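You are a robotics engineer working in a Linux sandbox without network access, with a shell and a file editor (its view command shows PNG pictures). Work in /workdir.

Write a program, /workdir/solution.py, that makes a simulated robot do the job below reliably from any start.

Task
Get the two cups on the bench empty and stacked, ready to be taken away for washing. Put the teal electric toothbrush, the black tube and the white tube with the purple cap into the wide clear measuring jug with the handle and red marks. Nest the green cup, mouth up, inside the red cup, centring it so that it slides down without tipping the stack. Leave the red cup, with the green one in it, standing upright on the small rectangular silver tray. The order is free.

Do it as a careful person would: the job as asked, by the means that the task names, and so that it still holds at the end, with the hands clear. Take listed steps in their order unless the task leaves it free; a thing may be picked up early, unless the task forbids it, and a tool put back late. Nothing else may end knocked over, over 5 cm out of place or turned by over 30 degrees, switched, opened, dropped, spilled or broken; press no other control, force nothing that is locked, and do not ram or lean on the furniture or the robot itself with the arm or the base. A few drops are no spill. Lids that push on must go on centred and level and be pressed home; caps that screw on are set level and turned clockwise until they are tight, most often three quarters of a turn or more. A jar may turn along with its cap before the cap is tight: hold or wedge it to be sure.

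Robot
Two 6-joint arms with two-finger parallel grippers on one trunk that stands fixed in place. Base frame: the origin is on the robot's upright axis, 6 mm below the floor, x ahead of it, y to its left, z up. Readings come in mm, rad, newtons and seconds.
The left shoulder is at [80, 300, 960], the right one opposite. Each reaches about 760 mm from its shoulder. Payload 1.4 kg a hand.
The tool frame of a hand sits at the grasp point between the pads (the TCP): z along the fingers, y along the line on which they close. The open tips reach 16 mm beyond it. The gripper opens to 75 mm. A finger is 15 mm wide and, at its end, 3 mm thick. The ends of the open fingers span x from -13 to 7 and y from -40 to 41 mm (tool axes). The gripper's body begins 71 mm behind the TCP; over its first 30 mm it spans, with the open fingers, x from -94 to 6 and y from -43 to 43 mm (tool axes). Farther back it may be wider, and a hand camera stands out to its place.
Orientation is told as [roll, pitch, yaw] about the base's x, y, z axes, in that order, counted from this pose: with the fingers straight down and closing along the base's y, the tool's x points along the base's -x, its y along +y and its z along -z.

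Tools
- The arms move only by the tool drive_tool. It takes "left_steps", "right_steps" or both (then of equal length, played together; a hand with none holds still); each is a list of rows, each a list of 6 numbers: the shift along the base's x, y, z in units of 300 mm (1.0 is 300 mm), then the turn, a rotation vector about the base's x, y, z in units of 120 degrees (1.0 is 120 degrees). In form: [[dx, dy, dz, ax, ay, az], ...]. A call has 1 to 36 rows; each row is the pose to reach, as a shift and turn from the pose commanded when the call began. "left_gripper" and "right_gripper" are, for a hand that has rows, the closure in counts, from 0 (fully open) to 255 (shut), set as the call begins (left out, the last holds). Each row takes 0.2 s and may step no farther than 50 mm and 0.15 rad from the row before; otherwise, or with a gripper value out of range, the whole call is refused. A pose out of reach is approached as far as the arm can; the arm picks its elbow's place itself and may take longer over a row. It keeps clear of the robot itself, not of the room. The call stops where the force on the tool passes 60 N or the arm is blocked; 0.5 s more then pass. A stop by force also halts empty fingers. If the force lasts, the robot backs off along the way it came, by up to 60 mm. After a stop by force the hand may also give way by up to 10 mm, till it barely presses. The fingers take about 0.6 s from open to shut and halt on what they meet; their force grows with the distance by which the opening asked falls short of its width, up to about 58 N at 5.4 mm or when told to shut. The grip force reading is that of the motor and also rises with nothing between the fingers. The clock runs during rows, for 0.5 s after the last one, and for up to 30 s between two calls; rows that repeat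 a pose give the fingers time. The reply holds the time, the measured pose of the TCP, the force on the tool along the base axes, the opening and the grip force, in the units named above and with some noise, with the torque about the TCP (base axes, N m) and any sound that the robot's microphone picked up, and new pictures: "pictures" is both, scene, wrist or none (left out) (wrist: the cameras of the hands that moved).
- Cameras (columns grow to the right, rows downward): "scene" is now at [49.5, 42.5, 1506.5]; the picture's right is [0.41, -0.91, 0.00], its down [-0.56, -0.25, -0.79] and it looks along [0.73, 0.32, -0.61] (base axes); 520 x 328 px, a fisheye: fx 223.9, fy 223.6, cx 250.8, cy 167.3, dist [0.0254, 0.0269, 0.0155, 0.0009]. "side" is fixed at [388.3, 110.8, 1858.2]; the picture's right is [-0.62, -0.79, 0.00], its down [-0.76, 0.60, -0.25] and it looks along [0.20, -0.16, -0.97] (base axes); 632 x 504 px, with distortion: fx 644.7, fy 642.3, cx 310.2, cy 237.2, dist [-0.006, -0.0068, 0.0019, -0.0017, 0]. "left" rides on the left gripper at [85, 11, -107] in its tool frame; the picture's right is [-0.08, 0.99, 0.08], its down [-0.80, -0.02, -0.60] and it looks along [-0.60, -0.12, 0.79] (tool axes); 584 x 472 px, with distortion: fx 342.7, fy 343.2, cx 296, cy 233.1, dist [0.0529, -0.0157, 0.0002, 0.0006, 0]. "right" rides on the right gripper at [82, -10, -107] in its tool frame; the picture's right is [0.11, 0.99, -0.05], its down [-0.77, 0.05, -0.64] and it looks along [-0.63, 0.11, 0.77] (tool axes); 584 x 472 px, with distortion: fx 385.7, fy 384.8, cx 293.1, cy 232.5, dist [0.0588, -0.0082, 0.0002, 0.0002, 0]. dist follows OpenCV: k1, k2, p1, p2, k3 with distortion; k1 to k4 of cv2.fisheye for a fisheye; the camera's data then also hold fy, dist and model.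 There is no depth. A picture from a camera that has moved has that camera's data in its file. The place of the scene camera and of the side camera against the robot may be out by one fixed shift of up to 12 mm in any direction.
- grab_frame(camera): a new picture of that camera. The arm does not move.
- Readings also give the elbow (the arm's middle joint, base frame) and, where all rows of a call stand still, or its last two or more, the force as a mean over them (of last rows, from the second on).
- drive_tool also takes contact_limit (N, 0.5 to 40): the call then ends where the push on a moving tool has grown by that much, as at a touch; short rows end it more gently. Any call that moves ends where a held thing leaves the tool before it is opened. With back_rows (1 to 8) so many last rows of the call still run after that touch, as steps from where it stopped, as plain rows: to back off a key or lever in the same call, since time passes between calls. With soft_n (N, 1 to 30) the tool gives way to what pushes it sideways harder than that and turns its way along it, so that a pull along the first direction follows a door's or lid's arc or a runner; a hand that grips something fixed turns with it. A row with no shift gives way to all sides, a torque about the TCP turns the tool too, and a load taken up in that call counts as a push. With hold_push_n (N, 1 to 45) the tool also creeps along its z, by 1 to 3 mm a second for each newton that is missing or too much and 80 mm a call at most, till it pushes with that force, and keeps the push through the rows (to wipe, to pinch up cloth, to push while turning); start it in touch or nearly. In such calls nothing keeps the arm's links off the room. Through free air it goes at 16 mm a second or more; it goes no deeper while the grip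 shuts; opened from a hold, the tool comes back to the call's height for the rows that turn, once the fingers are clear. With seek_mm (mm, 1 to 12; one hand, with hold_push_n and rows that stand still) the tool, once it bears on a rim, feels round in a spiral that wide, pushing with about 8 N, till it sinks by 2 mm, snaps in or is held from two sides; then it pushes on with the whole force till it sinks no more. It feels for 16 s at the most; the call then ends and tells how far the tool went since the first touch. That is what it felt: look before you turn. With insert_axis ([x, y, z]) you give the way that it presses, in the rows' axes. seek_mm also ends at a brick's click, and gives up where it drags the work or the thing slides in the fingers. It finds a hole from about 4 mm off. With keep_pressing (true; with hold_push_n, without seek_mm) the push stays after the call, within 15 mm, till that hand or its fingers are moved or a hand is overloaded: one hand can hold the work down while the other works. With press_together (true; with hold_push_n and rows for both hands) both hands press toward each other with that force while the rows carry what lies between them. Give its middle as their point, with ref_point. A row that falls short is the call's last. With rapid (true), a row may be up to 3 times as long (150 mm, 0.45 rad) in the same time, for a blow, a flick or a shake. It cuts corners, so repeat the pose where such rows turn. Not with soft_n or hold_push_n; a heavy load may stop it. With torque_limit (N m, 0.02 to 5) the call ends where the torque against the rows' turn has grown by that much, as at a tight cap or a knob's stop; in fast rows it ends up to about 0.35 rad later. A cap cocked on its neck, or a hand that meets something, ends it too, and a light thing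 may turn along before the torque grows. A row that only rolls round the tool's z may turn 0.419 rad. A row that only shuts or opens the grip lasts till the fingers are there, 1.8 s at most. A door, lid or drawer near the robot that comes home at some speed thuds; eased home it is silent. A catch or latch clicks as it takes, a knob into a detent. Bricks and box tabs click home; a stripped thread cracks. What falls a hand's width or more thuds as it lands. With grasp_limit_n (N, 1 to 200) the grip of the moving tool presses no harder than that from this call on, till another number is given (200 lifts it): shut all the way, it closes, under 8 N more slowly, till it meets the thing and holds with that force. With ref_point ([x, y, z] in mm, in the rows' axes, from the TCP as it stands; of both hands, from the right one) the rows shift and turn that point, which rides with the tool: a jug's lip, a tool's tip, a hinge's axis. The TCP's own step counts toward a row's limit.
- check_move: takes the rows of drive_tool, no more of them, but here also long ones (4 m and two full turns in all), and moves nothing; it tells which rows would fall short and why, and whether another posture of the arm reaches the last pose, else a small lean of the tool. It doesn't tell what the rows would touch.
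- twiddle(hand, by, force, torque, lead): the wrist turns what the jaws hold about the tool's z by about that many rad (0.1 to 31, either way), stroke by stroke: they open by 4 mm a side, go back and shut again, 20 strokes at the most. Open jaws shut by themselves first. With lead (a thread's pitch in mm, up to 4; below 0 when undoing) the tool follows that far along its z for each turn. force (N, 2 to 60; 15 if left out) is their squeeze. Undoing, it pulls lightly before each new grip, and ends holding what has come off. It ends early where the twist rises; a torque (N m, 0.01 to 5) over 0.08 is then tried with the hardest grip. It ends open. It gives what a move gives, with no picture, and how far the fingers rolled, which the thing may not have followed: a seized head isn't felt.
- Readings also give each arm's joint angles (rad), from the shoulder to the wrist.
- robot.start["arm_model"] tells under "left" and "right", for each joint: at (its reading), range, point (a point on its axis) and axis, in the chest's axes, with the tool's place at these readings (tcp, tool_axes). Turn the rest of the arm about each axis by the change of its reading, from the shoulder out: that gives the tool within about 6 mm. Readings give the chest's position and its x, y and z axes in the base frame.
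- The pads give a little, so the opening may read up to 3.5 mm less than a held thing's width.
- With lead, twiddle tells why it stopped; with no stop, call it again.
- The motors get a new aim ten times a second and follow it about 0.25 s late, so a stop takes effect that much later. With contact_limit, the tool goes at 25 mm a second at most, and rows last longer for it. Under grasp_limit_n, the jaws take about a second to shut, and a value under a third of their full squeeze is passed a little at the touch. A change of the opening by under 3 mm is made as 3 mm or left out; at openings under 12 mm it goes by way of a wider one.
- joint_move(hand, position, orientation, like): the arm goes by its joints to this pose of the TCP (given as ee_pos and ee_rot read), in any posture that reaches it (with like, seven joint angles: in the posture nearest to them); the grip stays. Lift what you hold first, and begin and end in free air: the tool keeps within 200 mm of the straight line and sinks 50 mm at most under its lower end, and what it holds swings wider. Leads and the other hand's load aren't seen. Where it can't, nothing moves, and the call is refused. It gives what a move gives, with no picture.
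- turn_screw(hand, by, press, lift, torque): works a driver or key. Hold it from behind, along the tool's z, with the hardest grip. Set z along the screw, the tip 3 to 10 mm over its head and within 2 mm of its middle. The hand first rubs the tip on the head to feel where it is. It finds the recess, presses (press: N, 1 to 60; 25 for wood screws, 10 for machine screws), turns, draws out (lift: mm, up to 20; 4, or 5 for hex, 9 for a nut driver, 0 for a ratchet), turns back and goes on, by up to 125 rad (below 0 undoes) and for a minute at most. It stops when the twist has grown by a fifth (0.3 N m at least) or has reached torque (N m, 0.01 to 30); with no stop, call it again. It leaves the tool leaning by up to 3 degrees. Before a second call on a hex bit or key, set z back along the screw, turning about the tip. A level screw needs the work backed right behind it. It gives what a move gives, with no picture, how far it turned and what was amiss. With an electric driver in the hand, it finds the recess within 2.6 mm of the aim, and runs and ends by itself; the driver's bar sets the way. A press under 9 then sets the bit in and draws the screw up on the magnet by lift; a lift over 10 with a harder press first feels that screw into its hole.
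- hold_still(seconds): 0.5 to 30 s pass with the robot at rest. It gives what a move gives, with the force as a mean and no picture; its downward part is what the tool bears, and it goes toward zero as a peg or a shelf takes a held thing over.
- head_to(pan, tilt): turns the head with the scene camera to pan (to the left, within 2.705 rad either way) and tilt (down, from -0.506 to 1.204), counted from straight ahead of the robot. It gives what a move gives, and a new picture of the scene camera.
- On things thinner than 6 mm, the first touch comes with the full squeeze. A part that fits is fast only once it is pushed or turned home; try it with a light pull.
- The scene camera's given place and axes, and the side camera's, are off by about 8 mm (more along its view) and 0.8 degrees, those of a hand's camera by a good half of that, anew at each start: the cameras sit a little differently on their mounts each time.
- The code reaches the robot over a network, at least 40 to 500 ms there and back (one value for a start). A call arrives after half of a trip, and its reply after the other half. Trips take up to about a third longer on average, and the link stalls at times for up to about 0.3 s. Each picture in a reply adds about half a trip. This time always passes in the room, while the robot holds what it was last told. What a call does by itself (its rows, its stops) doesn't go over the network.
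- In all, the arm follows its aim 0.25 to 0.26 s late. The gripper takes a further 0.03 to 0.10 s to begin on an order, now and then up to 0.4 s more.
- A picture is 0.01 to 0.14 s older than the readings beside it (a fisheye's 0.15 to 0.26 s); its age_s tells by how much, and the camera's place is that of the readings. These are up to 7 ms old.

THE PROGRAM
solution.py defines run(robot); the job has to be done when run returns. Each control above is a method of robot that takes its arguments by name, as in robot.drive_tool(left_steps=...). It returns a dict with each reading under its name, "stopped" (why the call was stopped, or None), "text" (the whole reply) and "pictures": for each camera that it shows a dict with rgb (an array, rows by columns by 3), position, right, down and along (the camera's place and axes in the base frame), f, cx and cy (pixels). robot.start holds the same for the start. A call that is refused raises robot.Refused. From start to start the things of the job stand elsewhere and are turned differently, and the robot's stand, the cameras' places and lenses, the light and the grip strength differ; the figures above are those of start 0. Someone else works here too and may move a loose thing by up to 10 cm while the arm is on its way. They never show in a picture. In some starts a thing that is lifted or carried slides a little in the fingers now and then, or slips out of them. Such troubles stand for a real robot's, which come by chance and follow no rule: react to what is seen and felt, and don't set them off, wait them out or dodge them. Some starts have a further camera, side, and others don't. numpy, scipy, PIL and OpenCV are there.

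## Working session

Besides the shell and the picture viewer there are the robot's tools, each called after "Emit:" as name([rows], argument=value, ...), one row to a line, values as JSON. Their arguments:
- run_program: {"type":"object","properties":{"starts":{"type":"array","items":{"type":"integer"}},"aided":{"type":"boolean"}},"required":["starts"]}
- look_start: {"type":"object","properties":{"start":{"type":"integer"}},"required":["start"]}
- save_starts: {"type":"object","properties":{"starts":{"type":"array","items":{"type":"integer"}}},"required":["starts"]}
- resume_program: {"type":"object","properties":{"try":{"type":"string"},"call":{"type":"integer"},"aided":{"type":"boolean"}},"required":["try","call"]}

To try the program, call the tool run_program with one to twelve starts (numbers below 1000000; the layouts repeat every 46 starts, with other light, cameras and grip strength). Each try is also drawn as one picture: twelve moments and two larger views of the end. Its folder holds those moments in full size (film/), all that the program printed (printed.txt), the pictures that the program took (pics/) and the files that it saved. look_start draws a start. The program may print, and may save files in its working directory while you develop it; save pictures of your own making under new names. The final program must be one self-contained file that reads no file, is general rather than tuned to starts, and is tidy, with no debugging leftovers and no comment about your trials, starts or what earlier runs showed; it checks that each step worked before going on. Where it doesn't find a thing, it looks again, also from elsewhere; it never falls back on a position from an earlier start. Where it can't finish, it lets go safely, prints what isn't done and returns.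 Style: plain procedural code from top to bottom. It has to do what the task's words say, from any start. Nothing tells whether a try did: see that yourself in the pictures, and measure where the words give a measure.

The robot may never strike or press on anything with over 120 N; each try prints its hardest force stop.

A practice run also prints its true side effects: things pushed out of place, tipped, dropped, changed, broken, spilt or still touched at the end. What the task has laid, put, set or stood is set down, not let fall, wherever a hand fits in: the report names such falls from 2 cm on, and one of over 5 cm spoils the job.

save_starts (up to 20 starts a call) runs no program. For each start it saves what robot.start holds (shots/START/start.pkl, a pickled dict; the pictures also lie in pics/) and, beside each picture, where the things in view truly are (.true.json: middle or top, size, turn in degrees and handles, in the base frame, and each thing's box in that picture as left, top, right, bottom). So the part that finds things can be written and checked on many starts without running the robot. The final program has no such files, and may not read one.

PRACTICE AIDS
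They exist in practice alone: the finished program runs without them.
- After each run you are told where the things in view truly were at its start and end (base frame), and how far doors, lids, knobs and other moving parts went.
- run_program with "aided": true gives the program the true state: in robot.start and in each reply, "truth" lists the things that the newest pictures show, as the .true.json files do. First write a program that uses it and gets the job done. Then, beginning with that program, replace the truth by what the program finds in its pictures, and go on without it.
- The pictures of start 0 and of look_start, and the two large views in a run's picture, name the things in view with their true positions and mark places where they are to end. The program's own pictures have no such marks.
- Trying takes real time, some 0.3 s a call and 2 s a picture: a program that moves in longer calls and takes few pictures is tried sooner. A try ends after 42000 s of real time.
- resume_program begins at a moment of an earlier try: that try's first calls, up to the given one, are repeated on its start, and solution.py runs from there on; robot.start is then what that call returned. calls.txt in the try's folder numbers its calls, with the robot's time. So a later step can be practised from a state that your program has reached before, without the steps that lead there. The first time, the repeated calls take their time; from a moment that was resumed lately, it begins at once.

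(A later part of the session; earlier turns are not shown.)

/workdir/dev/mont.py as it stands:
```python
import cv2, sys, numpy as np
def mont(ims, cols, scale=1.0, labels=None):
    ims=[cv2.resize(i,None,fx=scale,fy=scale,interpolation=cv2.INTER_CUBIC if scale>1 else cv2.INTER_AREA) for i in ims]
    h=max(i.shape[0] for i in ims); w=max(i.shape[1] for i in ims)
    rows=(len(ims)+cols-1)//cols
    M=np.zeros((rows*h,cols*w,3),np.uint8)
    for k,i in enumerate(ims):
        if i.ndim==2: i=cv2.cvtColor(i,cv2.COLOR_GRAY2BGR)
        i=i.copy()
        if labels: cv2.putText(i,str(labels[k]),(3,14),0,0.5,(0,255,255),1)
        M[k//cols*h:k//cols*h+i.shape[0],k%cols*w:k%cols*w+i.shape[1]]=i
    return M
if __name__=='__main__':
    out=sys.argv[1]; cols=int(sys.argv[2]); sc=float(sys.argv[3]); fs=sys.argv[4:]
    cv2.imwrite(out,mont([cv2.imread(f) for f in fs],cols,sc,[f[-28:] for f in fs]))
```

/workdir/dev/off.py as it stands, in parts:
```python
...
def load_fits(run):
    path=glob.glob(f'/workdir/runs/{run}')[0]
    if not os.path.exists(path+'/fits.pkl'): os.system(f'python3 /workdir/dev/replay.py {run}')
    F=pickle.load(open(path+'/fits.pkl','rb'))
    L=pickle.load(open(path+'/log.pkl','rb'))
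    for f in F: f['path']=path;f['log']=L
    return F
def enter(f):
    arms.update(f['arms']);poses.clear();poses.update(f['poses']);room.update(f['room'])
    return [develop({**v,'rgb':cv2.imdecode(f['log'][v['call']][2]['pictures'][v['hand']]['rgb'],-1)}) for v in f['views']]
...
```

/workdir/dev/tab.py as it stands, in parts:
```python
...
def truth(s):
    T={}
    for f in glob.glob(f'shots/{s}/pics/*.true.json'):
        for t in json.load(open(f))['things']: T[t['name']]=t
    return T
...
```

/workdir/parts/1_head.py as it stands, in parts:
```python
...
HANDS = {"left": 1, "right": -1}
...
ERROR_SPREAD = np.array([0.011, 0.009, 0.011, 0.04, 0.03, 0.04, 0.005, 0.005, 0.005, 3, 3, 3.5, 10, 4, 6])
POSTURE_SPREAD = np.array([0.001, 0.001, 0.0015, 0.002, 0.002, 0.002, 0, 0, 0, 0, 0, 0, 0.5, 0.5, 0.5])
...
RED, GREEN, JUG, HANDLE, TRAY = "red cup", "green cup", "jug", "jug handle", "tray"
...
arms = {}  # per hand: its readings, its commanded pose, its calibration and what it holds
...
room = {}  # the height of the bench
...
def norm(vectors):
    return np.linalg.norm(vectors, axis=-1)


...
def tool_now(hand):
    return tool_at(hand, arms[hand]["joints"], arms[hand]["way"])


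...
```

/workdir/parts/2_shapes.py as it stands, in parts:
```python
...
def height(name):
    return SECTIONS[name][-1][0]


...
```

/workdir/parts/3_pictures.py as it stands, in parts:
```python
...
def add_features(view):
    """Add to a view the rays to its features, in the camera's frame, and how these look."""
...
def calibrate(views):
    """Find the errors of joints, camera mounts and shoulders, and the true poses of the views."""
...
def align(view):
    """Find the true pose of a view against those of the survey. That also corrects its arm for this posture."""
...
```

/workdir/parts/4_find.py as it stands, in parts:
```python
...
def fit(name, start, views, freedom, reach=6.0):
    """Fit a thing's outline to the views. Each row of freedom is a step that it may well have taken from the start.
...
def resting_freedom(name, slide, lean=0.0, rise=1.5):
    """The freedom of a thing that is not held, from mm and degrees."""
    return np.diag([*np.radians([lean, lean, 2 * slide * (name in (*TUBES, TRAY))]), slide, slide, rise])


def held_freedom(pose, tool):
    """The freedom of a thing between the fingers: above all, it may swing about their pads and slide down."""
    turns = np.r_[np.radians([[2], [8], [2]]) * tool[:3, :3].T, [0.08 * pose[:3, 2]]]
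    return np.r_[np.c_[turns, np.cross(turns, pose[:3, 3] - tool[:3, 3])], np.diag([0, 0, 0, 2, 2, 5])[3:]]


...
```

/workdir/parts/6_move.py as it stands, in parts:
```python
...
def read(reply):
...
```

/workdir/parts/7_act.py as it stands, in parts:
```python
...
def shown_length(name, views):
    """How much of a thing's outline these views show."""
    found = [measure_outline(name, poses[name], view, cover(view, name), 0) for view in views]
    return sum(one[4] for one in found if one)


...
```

```bash
cd /workdir && cat dev/replay.py dev/off.py dev/tr.py dev/show.py dev/zoom.py dev/sub.py dev/plan_test.py; cat /tmp/al.py; ls runs/014_start1
```

```text
"""replay.py RUN [lo hi]: replays the run's own solution.py on its log; stores every fit in RUN/fits.pkl and draws those at calls lo..hi"""
import sys,pickle,os,glob
sys.path.insert(0,'/workdir/dev')
from mont import mont
path=glob.glob(f'/workdir/runs/{sys.argv[1]}')[0];_REPLAY=1
exec(compile(open(path+'/solution.py').read(),'solution.py','exec'))
LOG=pickle.load(open(path+'/log.pkl','rb'))
def _dec(r): return {**r,'pictures':{c:{**p,'rgb':cv2.imdecode(p['rgb'],-1)} for c,p in r['pictures'].items()}}
class Fake:
    Refused=KeyError
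    def __init__(s): s.i=0;s.start=_dec(LOG[0][2])
    def __getattr__(s,n):
        def call(**kw):
            s.i+=1;assert LOG[s.i][0]==n,(s.i,n);return _dec(LOG[s.i][2])
        return call
FITS=[];_mv=make_view
def make_view(h,p): v=_mv(h,p);v['call']=len(_LOG)-1;return v
def _rec(r,n,s,v,*a):
    if not _depth[0] and r[0] is not None: FITS.append(dict(call=len(_LOG)-1,name=n,start=s if np.ndim(s)==2 else s[0],views=[{k:x for k,x in w.items() if k not in('rgb','colours','edges','depth')} for w in v],pose=r[0],score=r[1],poses={k:p.copy() for k,p in poses.items()},truth=dict(_T),g=room.get('_g'),room=dict(room),arms={h:dict(a) for h,a in arms.items()}))
_trace('fit_resting',_rec);_trace('best_fit',_rec)
import io,contextlib
with contextlib.redirect_stdout(io.StringIO()) as out: run(Fake())
pickle.dump(FITS,open(path+'/fits.pkl','wb'));print(path,len(_LOG),len(LOG),len(FITS))
import sys,glob,time,pickle,os
sys.path.insert(0,'/workdir/dev')
from mont import mont
exec(compile(''.join(open(f).read() for f in sorted(glob.glob('/workdir/parts/*.py'))),'sol','exec'))
np.set_printoptions(precision=1,suppress=True,linewidth=180)
TN={BRUSH:'electric toothbrush',BLACK:'face wash tube',WHITE:'hair gel tube',GREEN:'rinse mug',RED:'red cup',JUG:'measuring jug',TRAY:'jewellery tray'}
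RUNS=['runs/006_start0']+[f'runs/005_start{s}' for s in(1,2,3,4,5,7,13,17,24,29,34)]
def true_poses(T):
    P={}
    for n,k in TN.items():
        t=T[k];P[n]=shift([*t['centre'][:2],t['foot_top_z'][0]])@turn('z',np.radians(t['yaw']))
    P[JUG]=P[JUG]@shift([-14,0,0]);P[HANDLE]=P[JUG]@shift([HANDLE_REACH,0,0]);return P
def rd(r):
    for h in HANDS:
        p=shift(r[h+'_ee_pos']);p[:3,:3]=Rotation.from_euler('xyz',r[h+'_ee_rot']).as_matrix()@np.diag([-1,1,-1])
        q=r[h+'_joint angles'];s=HANDS[h];u=np.array([-s*q[0],q[1],q[3],q[4],-s*(q[5]-np.pi/2),-s*q[6]]) if os.environ.get('JQ') else inverse(h,p)
        a=arms.setdefault(h,dict(joints=u,way=np.zeros(6),errors=np.zeros(15)))
        a.update(way=np.where(abs(u-a['joints'])>.006,np.sign(u-a['joints']),a['way']),joints=u,gap=r[h+'_finger_gap'])
def survey_views(path,dev=True):
    L=pickle.load(open(path+'/log.pkl','rb'));arms.clear();poses.clear();V=[]
    for t,r in L:
        if 'left_ee_pos' in r: rd(r)
        if t[0]=='survey': V+=[make_view(h,c) for h,c in r['pictures'].items()]
    f=path+'/cal2.pkl'
    if not os.path.exists(f): calibrate(V);pickle.dump({h:arms[h]['errors'] for h in HANDS},open(f,'wb'))
    for h,e in pickle.load(open(f,'rb')).items(): arms[h]['errors']=e;arms[h]['gains']=white_balance([v for v in V if v['hand']==h])
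    return [develop(v) for v in V] if dev else V,true_poses({t['name']:t for _,r in L for t in r.get('truth',[])})
def draw(v,P,s=2,crop=None,size=150):
    im=cv2.resize(v['rgb'][...,::-1],None,fx=s,fy=s,interpolation=cv2.INTER_CUBIC)
    for n,p in P.items():
        px,d=project(v,outline(n,p,v['pose'][:3,3])[0]);ok=in_sight(cover(v,n),px,d)
        for q,o in zip(px,ok):
            if abs(q).max()<2000: cv2.circle(im,np.int32(((q+.5)*s-.5)*16),12,(255,255,0) if o else (255,0,255),-1,cv2.LINE_AA,4)
    if crop is not None:
        c=project(v,crop)[0]*s;up=project(v,crop+[0,0,5])[0]*s-c;k=size/200*v['lens'][0,0]*s/project(v,crop)[1]*200/300
        M=cv2.getRotationMatrix2D(tuple(c),np.degrees(np.arctan2(up[0],-up[1])),1/k);M[:,2]+=150-c;M*=1.5
        return cv2.warpAffine(im,M,(450,450),flags=cv2.INTER_CUBIC)
    return im[::-1,::-1].copy()
def dense_views(st):
    path=f'runs/004_start{st}';L=pickle.load(open(path+'/log.pkl','rb'));arms.clear();poses.clear();V=[]
    for t,r in L[2:]:
        if 'left_ee_pos' in r: rd(r)
        V+=[make_view(h,c) for h,c in r.get('pictures',{}).items() if h in HANDS]
    f=path+'/cal2.pkl'
    if not os.path.exists(f): calibrate(V[::3]);pickle.dump({h:arms[h]['errors'] for h in HANDS},open(f,'wb'))
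    for h,e in pickle.load(open(f,'rb')).items(): arms[h]['errors']=e;arms[h]['gains']=white_balance([v for v in V if v['hand']==h])
    return [develop(v) for v in V],true_poses({t['name']:t for _,r in L for t in r.get('truth',[])})
def load_fits(run):
    path=glob.glob(f'/workdir/runs/{run}')[0]
    if not os.path.exists(path+'/fits.pkl'): os.system(f'python3 /workdir/dev/replay.py {run}')
    F=pickle.load(open(path+'/fits.pkl','rb'))
    L=pickle.load(open(path+'/log.pkl','rb'))
    for f in F: f['path']=path;f['log']=L
    return F
def enter(f):
    arms.update(f['arms']);poses.clear();poses.update(f['poses']);room.update(f['room'])
    return [develop({**v,'rgb':cv2.imdecode(f['log'][v['call']][2]['pictures'][v['hand']]['rgb'],-1)}) for v in f['views']]
def upright(v,im):
    u=v['pose'][2,:2];return np.ascontiguousarray(np.rot90(im,int(round(np.arctan2(-u[0],u[1])/np.pi*2))))
"""tr.py RUN lo hi [all]: compact trace"""
import sys,re
lo,hi=int(sys.argv[2]),int(sys.argv[3]);c=0;cur=''
for l in open(f'/workdir/runs/{sys.argv[1]}/trace.txt'):
    m=re.match(r'(\d+) \[',l)
    if m: c=int(m[1])
    if '========' in l: cur=l.split('======== ')[1][:5]
    if not lo<=c<=hi: continue
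    if 'fit_resting' in l and len(sys.argv)<5 and cur not in l and float(re.search(r'score (\S+)',l)[1])>.3: continue
    l=re.sub(r' +',' ',l).replace('[ ','[').replace(' ]',']').replace('fit_resting','R').replace('best_fit','H').replace('check_hold','  ').replace(' views ',' v').replace('score ','s').replace('moved ','m')
    print(re.sub(r'(\d\d)\.\d?(?=[] ])',r'\1',re.sub(r' \[\d+\]','',l,count=1)).rstrip()[:200])
"""show.py RUN call [call...]: overlays of the fits made at these calls"""
exec(open('/workdir/dev/off.py').read())
F=load_fits(sys.argv[1]);ims=[]
for c in map(int,sys.argv[2:]):
    fs=[f for f in F if f['call']==c];V=enter(fs[-1]);P={f['name']:f['pose'] for f in fs};poses.update(P)
    for v in V[:6]:
        im=upright(v,draw(v,P,1.1));b=np.zeros((643,643,3),np.uint8);b[:im.shape[0],:im.shape[1]]=im;cv2.putText(b,f"{v['call']} {v['hand']}",(5,20),0,.7,(0,255,255),2);ims.append(b)
cv2.imwrite('/tmp/a.png',mont(ims,3))
"""zoom.py NAME RUN:call ...: close-ups of a thing's fit (cyan) and truth (yellow)"""
exec(open('/workdir/dev/off.py').read())
name=[n for n in THINGS if n.startswith(sys.argv[1])][0];ims=[]
for a in sys.argv[2:]:
    run,c=a.split(':');f=[f for f in load_fits(run) if f['call']==int(c) and f['name']==name][-1];V=enter(f);poses[name]=f['pose']
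    if len(V)>6: V=sorted(V,key=lambda v:-shown_length(name,[v])/distance(v['pose'],f['pose']))[:3]
    for v in V:
        im=draw(v,{name:f['pose']},2,middle(name),height(name)*1.35);cv2.putText(im,f"{a} {v['call']} {v['hand']}",(5,20),0,.6,(0,255,255),2);ims.append(cv2.resize(im,(380,380),interpolation=cv2.INTER_AREA))
cv2.imwrite('/tmp/a.png',mont(ims,4))
def sub(f,a,b):
    f='/workdir/'+f;s=open(f).read();assert s.count(a)==1,(s.count(a),a);open(f,'w').write(s.replace(a,b))
import re
def repl(f,name,new):
    f='/workdir/'+f;s=open(f).read()
    m=re.search(r'^def '+name+r'\(.*?(?=^def |^# ---|^[A-Z]+ =|\Z)',s,re.S|re.M);new=new.strip('\n');open(f,'w').write(s[:m.start()]+(new+'\n\n\n' if new else '')+s[m.end():])
exec(open('/workdir/dev/off.py').read())
from tab import truth
def desc(hand,T):
    z=T[:3,2];return f"h{np.degrees(np.arctan2(z[1],z[0])):.0f}p{np.degrees(np.arccos(-z[2])):.0f}"
def setup(s):
    poses.clear();poses.update(true_poses(truth(s)));room['bench']=poses[RED][2,3]
    for h in HANDS: arms[h]=dict(joints=posture(h,HOME),way=np.zeros(6),errors=np.zeros(15),gap=75,held=None)
def play(verbose=True):
    o=[];ok=True
    for step in range(10):
        todo=[n for n in CONTENTS+CUPS if not is_done(n)][:1]
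        if not todo: break
        n,p=min([(n,plan_move(n)) for n in todo],key=lambda a:a[1]['cost']+4*(a[0]==BRUSH))
        if not np.isfinite(p['cost']): o.append(n+' FAIL');ok=False;break
        t=best_place(n,p['hand'],p['hold'],p['width'],*(p['stop'] or goals(n)))[1].copy()
        g=poses[n]@p['hold'];pts,r=hand_balls(opening(p['width'],GRASP_SPARE));c1=clearance(apply(g,pts),r,others(n))
        pts,r=hand_balls(opening(p['width'],RELEASE_SPARE));c2=clearance(apply(t@p['hold'],pts),r,others(n))
        z=room['bench'] if p['stop'] else room['bench']+{RED:3,GREEN:8}.get(n,5)
        o.append(f"{n[:3]}:{p['hand'][0].upper()}{'*' if p['stop'] else ''} {p['cost']:.0f} w{p['width']:.0f} {desc(0,g)} {c1:.0f}/{c2:.0f}"+(f" f{t[2,3]-z:.0f}" if t[2,3]-z>.5 else ''));t[2,3]=z;poses[n]=t
    return o
if __name__=='__main__':
  for s in eval(sys.argv[1]):
    t0=time.time();setup(s);print(s,' | '.join(play()),f'{time.time()-t0:.0f}s',flush=True)
exec(open('/workdir/dev/off.py').read())
np.set_printoptions(precision=1)
F=load_fits(sys.argv[1]);S=[add_features(v) for v in enter(F[0])];t0=time.time();print(calibrate(S),time.time()-t0);cal={h:arms[h]['calibrated'] for h in HANDS}
for h in HANDS: print(h,cal[h]/ERROR_SPREAD)
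POSTURE_SPREAD*=float(sys.argv[2])
def rep(v,p0,t0):
    s=step_between(p0,v['pose']);print(v['call'],v['hand'][0],v['meeting'],np.degrees(s[:3]),s[3:],'q',np.degrees(v['arms'][v['hand']][0]).round().astype(int),f'{time.time()-t0:.1f}s')
for k,v in list(enumerate(S))[::3]:
    room['views']=S[:k]+S[k+1:];t0=time.time();rep(align(dict(v)),v['pose'],t0)
seen=set();last={}
for f in F[8:]:
    if f['call']>210: break
    if all(v['call'] in seen for v in f['views']): continue
    V=enter(f);room['views']=S
    for h in HANDS: arms[h]=dict(arms[h],calibrated=cal[h],errors=cal[h])
    for v in V:
        q=v['arms'][v['hand']][0]
        if v['call'] not in seen and norm(q-last.get(v['hand'],0))>.3:
            last[v['hand']]=q;arms[v['hand']]['errors']=cal[v['hand']];p0=camera_pose(v);t0=time.time();rep(align(add_features(v)),p0,t0)
        seen.add(v['call'])
calls.txt
film
film.png
fits.pkl
log.pkl
pics
printed.txt
solution.py
trace.txt
```

```bash
cd /workdir && ls runs/014_start1/film; ls runs/*.png runs/014_start1/*.png 2>/dev/null; du -sh runs; df -h . | tail -1
```

```text
00_0s.png
01_31s.png
02_56s.png
03_85s.png
04_117s.png
05_142s.png
06_217s.png
07_259s.png
08_330s.png
09_410s.png
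10_487s.png
11_590s.png
runs/014_start1/film.png
1.2G	runs
/dev/vda        252G  2.7G   79G   4% /
```

View /workdir/runs/014_start1/film.png

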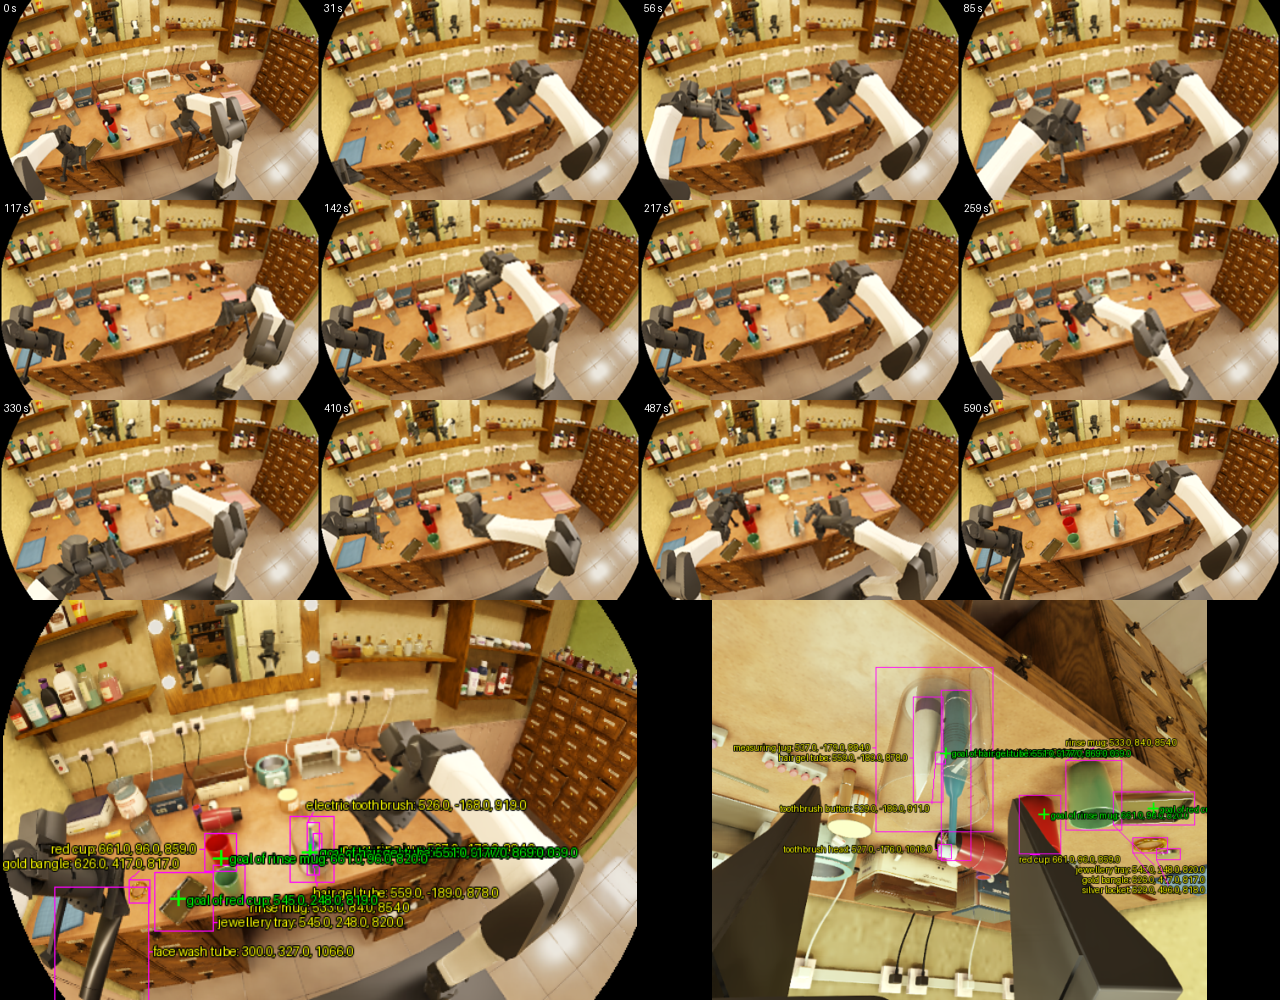

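```bash
cd /workdir && python3 dev/tr.py 014_start1 40 330 | head -150
```

```text
50 calibrate 3357
50 H red c [668 103 849] tilt 0.0 err [7.5 7.5 -10] ttilt 0 s0.44 m21 v18
50 R red c [668 103 849] tilt 0.0 err [7.6 7.5 -10] ttilt 0 s0.44 m1.5 v18
50 R green [542 90 845] tilt 0.0 err [9.9 6.2 -8.9] ttilt 0 s0.36 m1.2 v18
50 R black [671 101 900] tilt 0.0 err [10 5.6 -11] ttilt 0 dyaw -1 s0.57 m4.1 v18
50 R tooth [543 89 911] tilt 0.0 err [10 5.3 -8.7] ttilt 0 s0.64 m2.2 v18
50 R white [575 11 867] tilt 0.0 err [8.4 6.4 -6.8] ttilt 0 dyaw 2 s0.66 m3.1 v18
50 R jug [562 -168 875] tilt 0.0 err [11 9. -8.5] ttilt 0 s0.47 m7.5 v18
50 R tray [552 258 809] tilt 0.0 err [7.5 10 -10] ttilt 0 s0.62 m5.2 v18
50 survey bench 801 gauge [8.8 6.9 -9.4]
50 plan_move ======== white tube right cost 11 width 14 [575 11 921] h47 p45 stop None
51 set_fingers right 36 -> 35 F 0.1
59 R white [577 12 864] tilt 0.0 err [2. 0.6 -0.1] ttilt 0 dyaw -2 s0.65 m3.8 v3
62 R white [579 14 864] tilt 0.0 err [4.1 2.2 -0.2] ttilt 0 dyaw -1 s0.56 m2.6 v2
67 set_fingers right 0 -> 11 F 12.6
69 settle right miss [1.8 1. 2.6] [0.3 -0.6 0.] lead [0. -0.4 -0.3 -0.9 -0. 0.] F [0.3, -0.3, 0.7]
71 H white [585 12 895] tilt 0.8 err [6.5 2.5 -5.8] ttilt 0 dyaw 3 s0.58 m6.1 v2
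71    gap 11 hold [0.1 3.8 123] h-10 p45
81 H white [555 -192 1032] tilt 17 err [10 -3.7 -4.] ttilt 18 dyaw 1 s0.51 m5.0 v3
81    gap 10 hold [3.4 4.7 122] h-8 p46
83 glide right miss [-0.9 0.9 8.6] [0.4 -1. 0.1] lead [0. -0.4 -0.3 -0.9 -0. 0.] F [2.5, 0.0, 1.6]
87 H white [558 -188 1018] tilt 18 err [12 -4.3 -5.2] ttilt 18 dyaw 3 s0.44 m2.7 v2
87 H white [558 -188 1018] tilt 18 err [11 -4.3 -5.1] ttilt 18 dyaw 3 s0.44 m0.3 v2
87    gap 10 hold [2.9 4.7 123] h-9 p45
92 H white [562 -187 978] tilt 11 err [11 -5.4 -4.4] ttilt 12 dyaw 3 s0.47 m0.9 v2
92    gap 10 hold [2.3 4. 123] h-9 p45
98 H white [576 -183 882] tilt 0.5 err [9.3 -2.9 -6.5] ttilt 0 dyaw 4 s0.50 m2.8 v2
98    gap 10 hold [0.4 4.7 124] h-9 p45
100 set_fingers right 20 -> 20 F 0.1
104 R white [571 -184 866] tilt 0.0 err [3.3 -2.4 -1.6] ttilt 0 dyaw 1 s0.56 m6.8 v2
104 plan_move ======== toothbrush right cost 3.0 width 8 [543 89 970] h40 p80 stop None
105 set_fingers right 30 -> 30 F 0.1
114 R tooth [539 84 904] tilt 0.0 err [-2.1 -5.9 -5.6] ttilt 0 s0.58 m8.6 v3
114 R white [568 -183 865] tilt 0.0 err [0.8 -1.2 -3.6] ttilt 0 dyaw -1 s0.29 m3.4 v3
117 R tooth [542 85 903] tilt 0.0 err [0.8 -5.1 -7.4] ttilt 0 s0.46 m3.5 v2
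120 set_fingers right 0 -> 7.0 F 48.7
121 settle right miss [0.1 -1.3 -4.3] [-0.3 0.3 0.1] lead [0. -0.5 -0.3 -1.1 0. 0.] F [0.1, -0.1, -3.7]
123 H tooth [543 82 1005] tilt 0.9 err [0.5 -4.4 -7.7] ttilt 1 s0.41 m1.7 v2
123 H tooth [543 82 1005] tilt 1.2 err [0.8 -4.9 -8.3] ttilt 1 s0.41 m0.7 v2
123    gap 7.0 hold [-1.4 2.4 164] h40 p80
131 H tooth [538 -173 1077] tilt 1.0 err [3.8 -6.9 -5.9] ttilt 1 s0.49 m6.7 v3
131    gap 7.0 hold [-4. 1. 159] h41 p80
137 H tooth [535 -172 1061] tilt 0.1 err [4.3 -9.3 -4.5] ttilt 1 s0.47 m1.2 v2
137    gap 7.0 hold [-5.2 0.9 158] h39 p80
140 H tooth [538 -172 1018] tilt 0.7 err [6.7 -8. -3.9] ttilt 1 s0.43 m4.1 v2
140 H tooth [538 -172 1017] tilt 0.6 err [6.5 -7.9 -5.5] ttilt 1 s0.44 m1.6 v2
140    gap 7.0 hold [-7.3 -0.2 159] h33 p80
144 H tooth [534 -170 912] tilt 0.3 err [4. -7.6 -9.8] ttilt 0 s0.20 m4.0 v2
144 H tooth [534 -171 911] tilt 0.4 err [4.2 -7.8 -11] ttilt 0 s0.21 m5.7 v2
144    gap 7.0 hold [-7.3 -0.2 159] h33 p80
146 set_fingers right 16 -> 15 F 0.0
150 R tooth [537 -167 908] tilt 0.0 err [3.1 -6.8 -0.8] ttilt 0 s0.41 m4.0 v2
150 plan_move ======== black tube left cost 8.3 width 55 [671 101 980] h-31 p100 stop None
158 R black [669 100 902] tilt 0.0 err [-0.5 -2.3 0.1] ttilt 0 dyaw 4 s0.45 m2.8 v3
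161 R black [667 101 900] tilt 0.0 err [-1.9 -1.7 -2.1] ttilt 0 dyaw 8 s0.40 m2.8 v2
164 set_fingers left 0 -> 57 F 16.6
167 H black [669 100 1019] tilt 0.5 err [1. -2.5 6.2] ttilt 0 dyaw 5 s0.39 m8.1 v2
167 H black [670 100 1019] tilt 0.8 err [1.7 -2.4 6.1] ttilt 0 dyaw 1 s0.42 m0.5 v2
167    gap 57 hold [1.5 3.2 166] h-91 p101
172 travel left miss [-1.7 0.7 6.] [-0.5 -0.8 -0.2] lead [0. -0.5 -0.3 -1.1 0. 0.] F [-5.6, 3.7, -1.5]
176 H black [564 -137 1068] tilt 0.7 err [4.1 -5. 7.1] ttilt 2 dyaw 0 s0.39 m2.3 v3
176 H black [566 -136 1067] tilt 0.6 err [5.9 -3.9 6.] ttilt 2 dyaw -0 s0.40 m2.2 v3
176    gap 57 hold [-2.9 2.2 167] h-91 p101
181 H black [561 -146 1058] tilt 1.6 err [6.6 -2.6 5.2] ttilt 1 dyaw -0 s0.36 m2.1 v2
181 H black [561 -146 1059] tilt 2.1 err [6.4 -2.7 5.4] ttilt 1 dyaw -0 s0.36 m0.7 v2
181    gap 57 hold [1.1 3.5 166] h-90 p101
187 H black [554 -147 1007] tilt 3.7 err [-0.2 -2.9 -1.7] ttilt 2 dyaw 2 s0.36 m13 v2
187 H black [553 -147 1007] tilt 4.5 err [-1.4 -3.2 -1.8] ttilt 2 dyaw 3 s0.36 m2.7 v2
187    gap 57 hold [3.2 -1.5 174] h-93 p99
TROUBLE the black tube doesn't go in
196 H black [566 -143 1070] tilt 2.3 err [3.6 -2.7 -0.9] ttilt 3 dyaw 6 s0.37 m8.6 v3
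196 H black [568 -144 1076] tilt 2.7 err [5.6 -3.5 4.5] ttilt 3 dyaw 6 s0.40 m6.0 v3
196    gap 57 hold [0.9 1.7 167] h-95 p100
201 H black [559 -143 1056] tilt 3.4 err [4.6 4. 0.1] ttilt 0 dyaw -1 s0.44 m13 v2
201 H black [559 -141 1055] tilt 3.6 err [4.3 5.4 -1.3] ttilt 0 dyaw -1 s0.47 m2.2 v2
201    gap 57 hold [2.8 -2.2 173] h-89 p103
205 H black [560 -156 1027] tilt 1.8 err [-0.1 -2.6 8.] ttilt 4 dyaw 1 s0.43 m15 v2
205 H black [560 -159 1030] tilt 2.3 err [-0.7 -5.1 10] ttilt 4 dyaw 2 s0.47 m4.2 v2
205    gap 57 hold [6.7 6.2 161] h-91 p102
TROUBLE the black tube doesn't go in
TROUBLE the black tube can't be set down
TROUBLE the black tube can't be set down
TROUBLE the black tube can't be set down
TROUBLE the black tube can't be set down
TROUBLE the black tube can't be set down
TROUBLE the black tube can't be set down
```

```bash
cd /workdir && cat > dev/al2.py <<'EOF'
exec(open('/workdir/dev/off.py').read())
F=load_fits(sys.argv[1]);S=[add_features(v) for v in enter(F[0])];print(calibrate(S));cal={h:arms[h]['calibrated'] for h in HANDS}
for h in HANDS: print(h,cal[h]/ERROR_SPREAD)
base=POSTURE_SPREAD.copy()
def tc(n,t):
    c=np.array(t['centre'],float)
    if n==JUG: c[:2]-=14*np.array([np.cos(np.radians(t['yaw'])),np.sin(np.radians(t['yaw']))])
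    return c
cache={};res={0:[],1:[],3:[]}
for f in F[8:]:
    if f['call']>int(sys.argv[2]): break
    n=f['name'];held=[h for h in HANDS if f['arms'][h]['held']==n]
    if f['score']<.33 or len(f['views'])<2: continue
    V=enter(f);room['views']=S;o=f"{f['call']} {n[:5]:5} {'H' if held else 'R'} v{len(V)}"
    if sum(shown_length(n,[v])>100 for v in V)<2: continue
    for k in res:
        POSTURE_SPREAD[:]=base*max(k,1e-3)
        for h in HANDS: arms[h]=dict(arms[h],calibrated=cal[h],errors=cal[h])
        for v in V:
            if (k,v['call']) not in cache: cache[k,v['call']]=align(add_features(v))['pose'],v['meeting']
            v['pose']=cache[k,v['call']][0]
        fr=held_freedom(f['pose'],tool_now(held[0])) if held else resting_freedom(n,6,rise=6)
        if held: fr[-3:,3:]=np.eye(3)*6
        p=f['pose']
        for _ in range(2): p,s=fit(n,p,V,fr)
        e=(p@[0,0,height(n)/2,1])[:3]-tc(n,f['truth'][n])-f['g'];res[k].append(e);o+=f" | {e.round().astype(int)} {s:.2f}"
    if held or n==JUG: print(o,[int(cache[1,v['call']][1]) for v in V],flush=True)
for k,e in res.items(): e=np.array(e);print(k,len(e),e.mean(0),e.std(0),np.median(norm(e-e.mean(0))))
EOF
(python3 dev/al2.py 014_start1 210 > /tmp/o1.txt 2>&1 &  python3 dev/al2.py 014_start0 260 > /tmp/o0.txt 2>&1; wait); cat /tmp/o1.txt /tmp/o0.txt
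```

```text
3552
left [-0.6 -0.5  0.3 -1.8 -1.7  1.1  0.9 -0.4  0.4 -2.  -1.2 -0.9 -0.6 -0.9 -0.6]
right [ 0.1  0.1 -0.1 -0.6 -0.7 -1.5 -0.4 -0.7 -0.1 -0.6 -0.4  2.5  0.6  0.9  0.7]
59 jug   R v3 | [1 6 0] 0.52 | [1 7 1] 0.52 | [0 6 2] 0.52 [141, 72, 38]
71 white H v2 | [ 7  2 -6] 0.58 | [ 7  2 -6] 0.58 | [ 7  1 -6] 0.58 [34, 63]
81 white H v3 | [ 9 -4 -4] 0.51 | [10 -2 -3] 0.52 | [ 8  0 -3] 0.52 [103, 522, 807]
81 jug   R v3 | [-1 10  3] 0.50 | [ 0 10  3] 0.49 | [0 9 2] 0.48 [103, 522, 807]
87 white H v2 | [13 -4 -5] 0.45 | [12 -2 -4] 0.46 | [10  0 -4] 0.47 [518, 807]
87 white H v2 | [13 -4 -5] 0.45 | [12 -2 -4] 0.46 | [10  0 -4] 0.47 [518, 807]
92 white H v2 | [12 -5 -4] 0.49 | [12 -3 -3] 0.48 | [10 -1 -3] 0.49 [462, 742]
92 jug   R v2 | [ 4 -2  4] 0.46 | [2 0 4] 0.47 | [1 2 5] 0.46 [462, 742]
98 white H v2 | [11 -3 -6] 0.48 | [12 -2 -5] 0.49 | [11 -1 -5] 0.49 [414, 163]
98 jug   R v2 | [ 1 -2  1] 0.46 | [7 5 1] 0.40 | [ 2  1 -3] 0.38 [414, 163]
104 jug   R v2 | [-1 -1  4] 0.48 | [-1 -1  4] 0.47 | [-3  1  4] 0.48 [476, 487]
114 jug   R v3 | [-3  5 -4] 0.42 | [-1  4 -4] 0.42 | [-1  3 -4] 0.42 [60, 162, 132]
123 tooth H v2 | [ 0 -5 -7] 0.41 | [ 1 -5 -8] 0.40 | [ 1 -5 -8] 0.40 [31, 127]
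123 tooth H v2 | [ 0 -5 -7] 0.41 | [ 1 -5 -8] 0.40 | [ 1 -5 -8] 0.40 [31, 127]
131 tooth H v3 | [ 5 -8 -5] 0.50 | [ 6 -8 -5] 0.50 | [ 7 -7 -5] 0.52 [250, 226, 207]
131 jug   R v3 | [-3  7 -1] 0.48 | [-4  6  0] 0.48 | [-4  3 -1] 0.50 [250, 226, 207]
137 tooth H v2 | [  5 -10  -4] 0.46 | [ 6 -8 -3] 0.48 | [ 7 -7 -4] 0.49 [225, 235]
140 tooth H v2 | [ 6 -8 -3] 0.42 | [ 5 -7 -4] 0.43 | [ 5 -7 -3] 0.43 [204, 283]
140 tooth H v2 | [ 7 -8 -3] 0.43 | [ 6 -7 -3] 0.43 | [ 5 -7 -3] 0.43 [204, 283]
144 jug   R v2 | [-3 -3  1] 0.46 | [-2 -2  1] 0.46 | [-2 -1  1] 0.46 [212, 87]
150 jug   R v2 | [ 0 -1 -3] 0.44 | [-2  0 -3] 0.43 | [ 0 -1 -3] 0.43 [223, 182]
167 black H v2 | [ 2 -2  7] 0.41 | [ 2 -2  9] 0.39 | [ 2 -2  9] 0.39 [0, 26]
167 black H v2 | [ 2 -2  7] 0.40 | [ 2 -2  9] 0.40 | [ 3 -2  8] 0.42 [0, 26]
176 black H v3 | [ 4 -5  7] 0.40 | [ 4 -5  8] 0.40 | [ 5 -4  7] 0.39 [100, 378, 0]
176 black H v3 | [ 4 -5  7] 0.41 | [ 4 -5  8] 0.40 | [ 4 -5  8] 0.40 [100, 378, 0]
176 jug   R v3 | [ 1 -1 10] 0.47 | [ 1 -1 11] 0.47 | [-1 -3 11] 0.44 [100, 378, 0]
181 black H v2 | [ 6 -2  6] 0.36 | [ 7 -2  7] 0.36 | [ 5 -2  7] 0.36 [0, 384]
181 black H v2 | [ 6 -2  6] 0.36 | [ 7 -2  7] 0.36 | [ 5 -2  7] 0.36 [0, 384]
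187 black H v2 | [ 0 -1 -8] 0.34 | [-2 -2 -7] 0.33 | [-1 -2 -7] 0.34 [0, 326]
187 black H v2 | [ 0 -1 -8] 0.34 | [-2 -2 -7] 0.33 | [-2 -2 -7] 0.33 [0, 326]
196 black H v3 | [ 5 -3  5] 0.40 | [ 7 -2  5] 0.40 | [ 5 -2  5] 0.42 [449, 83, 0]
196 black H v3 | [ 5 -3  5] 0.40 | [ 7 -2  5] 0.40 | [ 5 -2  5] 0.42 [449, 83, 0]
196 jug   R v3 | [ 1 -3 10] 0.45 | [ 1 -2 11] 0.44 | [ 0 -2  9] 0.44 [449, 83, 0]
201 black H v2 | [ 5  6 -1] 0.46 | [ 5  6 -1] 0.46 | [ 4  5 -1] 0.46 [0, 75]
201 black H v2 | [ 5  6 -1] 0.47 | [ 5  6 -1] 0.46 | [ 4  5 -1] 0.46 [0, 75]
205 black H v2 | [-1 -6 12] 0.46 | [-1 -6 12] 0.47 | [-1 -6 12] 0.47 [0, 78]
205 black H v2 | [-1 -6 12] 0.46 | [-1 -6 13] 0.47 | [-1 -6 12] 0.47 [0, 78]
0 68 [ 1.9 -1.2  0.2] [4.5 4.2 5.9] 7.834423052898952
1 68 [ 2.  -1.   0.6] [4.5 3.9 6. ] 7.747248566574454
3 68 [ 1.7 -0.9  0.4] [4.2 3.6 5.8] 7.093706821084018
2133
left [ 0.4  0.4 -1.5  0.1  1.   0.8 -1.1  0.  -0.1  0.1  0.9  0.5 -0.3  0.5  0.4]
right [-0.6 -0.3 -0.3  0.4 -0.5  2.2 -0.1  0.5  0.2 -0.4  0.6  0.9  0.3 -0.5 -0.4]
58 jug   R v3 | [-2  1  0] 0.42 | [-3  1 -1] 0.43 | [-3  1 -1] 0.44 [192, 314, 133]
61 jug   R v2 | [-3  6  1] 0.44 | [-2  5  0] 0.45 | [-2  5 -1] 0.46 [286, 91]
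67 white H v2 | [3 5 9] 0.53 | [2 4 9] 0.53 | [2 4 8] 0.53 [239, 94]
75 white H v3 | [-1  3  3] 0.50 | [-2  2  3] 0.49 | [-2  2  2] 0.49 [251, 88, 192]
75 jug   R v3 | [-6  5  5] 0.46 | [-7  4  5] 0.46 | [-8  5  5] 0.46 [251, 88, 192]
81 white H v2 | [-2  2  5] 0.31 | [-2  2  5] 0.34 | [-3  2  3] 0.34 [97, 229]
92 jug   R v2 | [-4  1  1] 0.39 | [-4  0  1] 0.39 | [-4  0  1] 0.41 [117, 68]
98 jug   R v2 | [-4  2  2] 0.40 | [-5  1  2] 0.40 | [-5  2  2] 0.39 [83, 190]
118 tooth H v2 | [2 2 0] 0.48 | [ 3  2 -1] 0.48 | [3 2 0] 0.49 [64, 32]
127 tooth H v3 | [4 2 0] 0.52 | [4 2 0] 0.51 | [4 3 0] 0.51 [263, 418, 9]
127 jug   R v3 | [-5  4  7] 0.42 | [-5  4  6] 0.42 | [-5  4  6] 0.42 [263, 418, 9]
134 tooth H v2 | [ 5  3 -1] 0.52 | [ 5  3 -1] 0.52 | [ 5  3 -1] 0.51 [393, 10]
138 tooth H v2 | [4 3 0] 0.52 | [4 3 0] 0.52 | [ 4  3 -1] 0.52 [418, 12]
141 jug   R v2 | [-3 -3  0] 0.40 | [-3 -3  0] 0.40 | [-3 -2  0] 0.40 [331, 0]
147 jug   R v2 | [-4  1  1] 0.41 | [-4  1  2] 0.41 | [-9  5  3] 0.36 [355, 36]
155 jug   R v3 | [-2 13  4] 0.46 | [-3 13  5] 0.47 | [-4 16  6] 0.47 [37, 231, 59]
164 black H v2 | [2 1 0] 0.64 | [2 1 0] 0.64 | [2 1 0] 0.64 [168, 0]
172 black H v3 | [4 1 1] 0.68 | [4 1 0] 0.67 | [4 2 0] 0.67 [83, 489, 37]
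172 jug   R v3 | [-5  5  5] 0.45 | [-7  5  6] 0.45 | [-7  6  6] 0.45 [83, 489, 37]
179 black H v2 | [ 4 -1  1] 0.70 | [4 0 1] 0.70 | [4 0 1] 0.69 [454, 23]
184 black H v2 | [3 0 1] 0.65 | [3 0 1] 0.64 | [2 2 1] 0.65 [486, 11]
187 black H v2 | [ 2 -1  2] 0.45 | [ 2 -1  1] 0.46 | [2 0 1] 0.46 [391, 23]
187 jug   R v2 | [ 4 -8  4] 0.33 | [ 4 -7  4] 0.32 | [ 4 -7  4] 0.33 [391, 23]
193 jug   R v2 | [-5  6  2] 0.35 | [-6  4  1] 0.36 | [-2 -1  1] 0.37 [370, 67]
203 jug   R v3 | [-1  2  2] 0.48 | [-2  2  2] 0.49 | [-2  1  2] 0.49 [53, 22, 129]
207 jug   R v2 | [-1  2  3] 0.46 | [-1  2  3] 0.46 | [-2  2  2] 0.45 [95, 19]
213 red c H v2 | [-1  0  3] 0.52 | [-1  0  2] 0.52 | [-2 -1  2] 0.52 [117, 20]
220 red c H v3 | [0 1 1] 0.54 | [0 0 1] 0.54 | [0 0 1] 0.54 [127, 165, 100]
226 red c H v2 | [-1  1  3] 0.52 | [-1  0  2] 0.52 | [-2  1  2] 0.51 [96, 153]
233 red c H v2 | [-2  0  2] 0.48 | [-2 -1  2] 0.49 | [-3  0  2] 0.48 [105, 147]
239 red c H v2 | [-1  1  2] 0.44 | [-2  0  2] 0.44 | [-3 -1  1] 0.45 [99, 172]
239 red c H v2 | [-1  1  2] 0.44 | [-2 -1  2] 0.44 | [-3 -1  1] 0.45 [99, 172]
254 jug   R v3 | [-1  6  2] 0.43 | [-1  5  2] 0.43 | [-1  5  2] 0.43 [0, 201, 124]
257 jug   R v2 | [-1  6  2] 0.46 | [-1  6  2] 0.46 | [-1  5  2] 0.45 [121, 170]
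0 84 [-0.2  1.1  1.2] [2.4 2.6 2.1] 2.9720805461935504
1 84 [-0.5  0.8  1.3] [2.7 2.5 2. ] 3.1531593384935617
3 84 [-0.6  1.   1.2] [3.  2.7 2. ] 3.16358946816849
```

```bash
cd /workdir; cat dev/errfit.py dev/geo.py dev/tab.py | head -150; python3 - <<'EOF'
import sys;sys.path.insert(0,'dev')
from tab import truth
import numpy as np
for n in ['electric toothbrush','face wash tube','hair gel tube','rinse mug','red cup','measuring jug','jewellery tray']:
    S=np.array([truth(s)[n]['size'] for s in range(36)]);print(n,S.min(0),S.max(0))
print(truth(1)['hair gel tube'])
EOF
```

```text
import sys,time
from geo import *; from kin import *
np.set_printoptions(precision=1,suppress=True,linewidth=180)
def axes(h,u):
    b1=u[1];b2=b1+u[2]-.24;b3=b1+u[2]+u[3]; e=np.array([np.cos(u[0]),np.sin(u[0]),0]);n=np.array([-e[1],e[0],0]);Z=np.array([0,0,1.])
    d=lambda b:np.sin(b)*e+np.cos(b)*Z
    p0=np.array([60,300.*SIDE[h],960]);p1=p0+20*e;p2=p1+264*d(b1);p3=p2+252.3*d(b2);p4=p3+74*d(b3);p,R=fk(h,u)
    return np.array([Z,n,n,n,d(b3+np.pi/2),R[:,2]]),np.array([p0,p1,p2,p3,p4,p4]),p,R
def build(st,terms):
    L=pickle.load(open(f'runs/004_start{st}/log.pkl','rb'));R,t,X=pickle.load(open(f'runs/004_start{st}/ba.pkl','rb'))
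    I=[(h,r) for h in SIDE for _,r in L[2:] if h in r.get('pictures',{})]
    A=[];Y=[];pu=None
    for k,(h,r) in enumerate(I):
        c=r['pictures'][h];cp=c['position'];u=joints(r,h);ax,pt,p,Q=axes(h,u)
        Y.append(np.r_[Rot.from_matrix(R[k].T@camR(c)).as_rotvec(degrees=True),t[k]-cp])
        tw=lambda a,o:np.r_[a,np.cross(a,cp-o)*np.pi/180]
        J=np.array([tw(a,o) for a,o in zip(ax,pt)]).T
        ms=[(1.2,(pt[1]+pt[2])/2,1),(.9,(pt[2]+pt[3])/2,2),(.8,(pt[3]+pt[4])/2,3),(.75,pt[4]+80*Q[:,2],5)]
        tau=np.array([sum(m*np.cross(x-pt[j],[0,0,-9.81e-3])@ax[j] for m,x,l in ms if l>=j) for j in range(6)])
        sg=np.sign(u-pu) if k and I[k-1][0]==h else np.zeros(6);pu=u
        B={'cam':(np.c_[np.r_[Q,np.zeros((3,3))],np.r_[np.zeros((3,3)),Q]],[.3]*3+[3]*3),'joint':(J,[2]*6),'tool':(np.array([tw(a,p) for a in Q.T]).T,[3]*3),'grav':(J*tau,[.3,.3,.3,2,2,2]),'sgn':(J*np.tanh(tau/.05),[.5]*6),'dir':(J*sg,[.5]*6)}
        M=np.concatenate([B[x][0] for x in terms],1);sd=sum((B[x][1] for x in terms),[])
        G=np.c_[np.array([tw(a,[400,0,1000]) for a in np.eye(3)]).T,np.r_[np.zeros((3,3)),np.eye(3)],np.r_[0,0,0,(cp-[400,0,1000])/100]]
        A.append(np.c_[M*(h=='left'),M*(h!='left'),G])
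    A=np.array(A);Y=np.array(Y);w=np.array([10,10,10,1,1,1.]);sd=np.array(sd*2+[5]*3+[30]*3+[5])
    Aw=(A*w[:,None]).reshape(-1,A.shape[2]);x=np.linalg.solve(Aw.T@Aw+np.diag(1/sd**2),Aw.T@(Y*w).ravel())
    return x,Y-A@x,Y
if __name__=='__main__':
  for terms in (['cam','tool'],['cam','joint'],['cam','joint','tool'],['cam','joint','grav'],['cam','joint','sgn'],['cam','joint','dir'],['cam','joint','tool','grav','sgn','dir']):
    print(terms)
    for st in range(4):
        x,res,Y=build(st,terms); print('  ',np.array2string(res.std(0),precision=2), x if terms in(['cam','joint'],['cam','joint','tool']) else '')
import numpy as np, cv2, pickle, json, glob
from scipy.spatial.transform import Rotation as Rot
from mont import mont
def camR(c): return np.array([c['right'],c['down'],c['along']],float)
def proj(c,P,R=None,t=None):
    R=camR(c) if R is None else R; t=np.array(c['position']) if t is None else t
    q=(np.asarray(P,float)-t)@R.T
    d=c['dist']
    if c['model']=='fisheye':
        r=np.hypot(q[...,0],q[...,1])+1e-9; th=np.arctan2(r,q[...,2]); t2=th*th
        s=th*(1+t2*(d[0]+t2*(d[1]+t2*(d[2]+t2*d[3]))))/r
        x=q[...,0]*s;y=q[...,1]*s
    else:
        z=np.maximum(q[...,2],1); x=q[...,0]/z;y=q[...,1]/z; r2=np.minimum(x*x+y*y,2)
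        k=1+r2*(d[0]+r2*(d[1]+r2*d[4]))
        x,y=x*k+2*d[2]*x*y+d[3]*(r2+2*x*x), y*k+d[2]*(r2+2*y*y)+2*d[3]*x*y
    return np.stack([c['cx']+c['f']*x,c['cy']+c['fy']*y],-1)
def circ(c,r,z,n=48):
    a=np.linspace(0,2*np.pi,n); return np.c_[c[0]+r*np.cos(a),c[1]+r*np.sin(a),np.full(n,z)]
def lines(T):
    L=[]
    def g(n): t=T[n]; return np.array(t['centre']),np.radians(t['yaw']),t['foot_top_z']
    c,y,z=g('rinse mug'); L+=[circ(c,34,z[1]),circ(c,28,z[0])]
    c,y,z=g('red cup'); L+=[circ(c,38,z[1]),circ(c,32,z[0])]
    c,y,z=g('measuring jug'); c=c-14*np.array([np.cos(y),np.sin(y),0]); L+=[circ(c,60,z[1]),circ(c,50,z[0])]
    c,y,z=g('jewellery tray'); u=np.array([np.cos(y),np.sin(y),0]);v=np.array([-u[1],u[0],0])
    L+=[np.array([[*(c+a*75*u+b*45*v)[:2],z[1]] for a,b in[(1,1),(1,-1),(-1,-1),(-1,1),(1,1)]])]
    for n,w,r in(('face wash tube',29,18),('hair gel tube',24.5,16)):
        c,y,z=g(n); u=np.array([np.cos(y),np.sin(y),0]); t=np.r_[c[:2],z[1]]; L+=[np.array([t-w*u,t+w*u]),circ(c,r,z[0])]
    c,y,z=g('electric toothbrush'); L+=[np.array([[*c[:2],z[0]],[*c[:2],z[1]]])]
    return L
def overlay(c,T,R=None,t=None,s=2):
    im=cv2.resize(cv2.cvtColor(c['rgb'],cv2.COLOR_RGB2BGR),None,fx=s,fy=s,interpolation=cv2.INTER_CUBIC)
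    for l in lines(T): cv2.polylines(im,[np.int32(((proj(c,l,R,t)+.5)*s-.5)*16)],False,(255,255,0),1,cv2.LINE_AA,4)
    return im
import pickle, json, glob, numpy as np
names=['electric toothbrush','face wash tube','hair gel tube','rinse mug','red cup','measuring jug','jewellery tray','water beaker']
def truth(s):
    T={}
    for f in glob.glob(f'shots/{s}/pics/*.true.json'):
        for t in json.load(open(f))['things']: T[t['name']]=t
    return T
if __name__=='__main__':
  for s in range(36):
    T=truth(s); d=pickle.load(open(f'shots/{s}/start.pkl','rb'))
    print(s, 'side' in d['pictures'], ' '.join(f"{n.split()[0][:4]}({T[n]['centre'][0]:.0f},{T[n]['centre'][1]:.0f},{T[n]['yaw']:.0f})" if n in T else n+' none' for n in names[2:]), T['red cup']['foot_top_z'][0])
  for n in names:
    A=np.array([truth(s)[n]['size'] for s in range(36) if n in truth(s)]); print(n,A.min(0),A.max(0), max(truth(s)[n]['tilt'] for s in range(36) if n in truth(s)))
electric toothbrush [ 30.  30. 207.] [ 30.  30. 207.]
face wash tube [ 58.  41. 190.] [ 58.  41. 190.]
hair gel tube [ 49.  35. 125.] [ 49.  35. 125.]
rinse mug [72. 68. 85.] [72. 68. 85.]
red cup [80. 76. 95.] [80. 76. 95.]
measuring jug [173. 120. 145.] [173. 120. 145.]
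jewellery tray [150.  90.  16.] [150.  90.  16.]
{'name': 'hair gel tube', 'centre': [567.0, 5.0, 874.0], 'size': [49.0, 35.0, 125.0], 'yaw': -127.0, 'tilt': 0, 'foot_top_z': [812.0, 937.0]}
```

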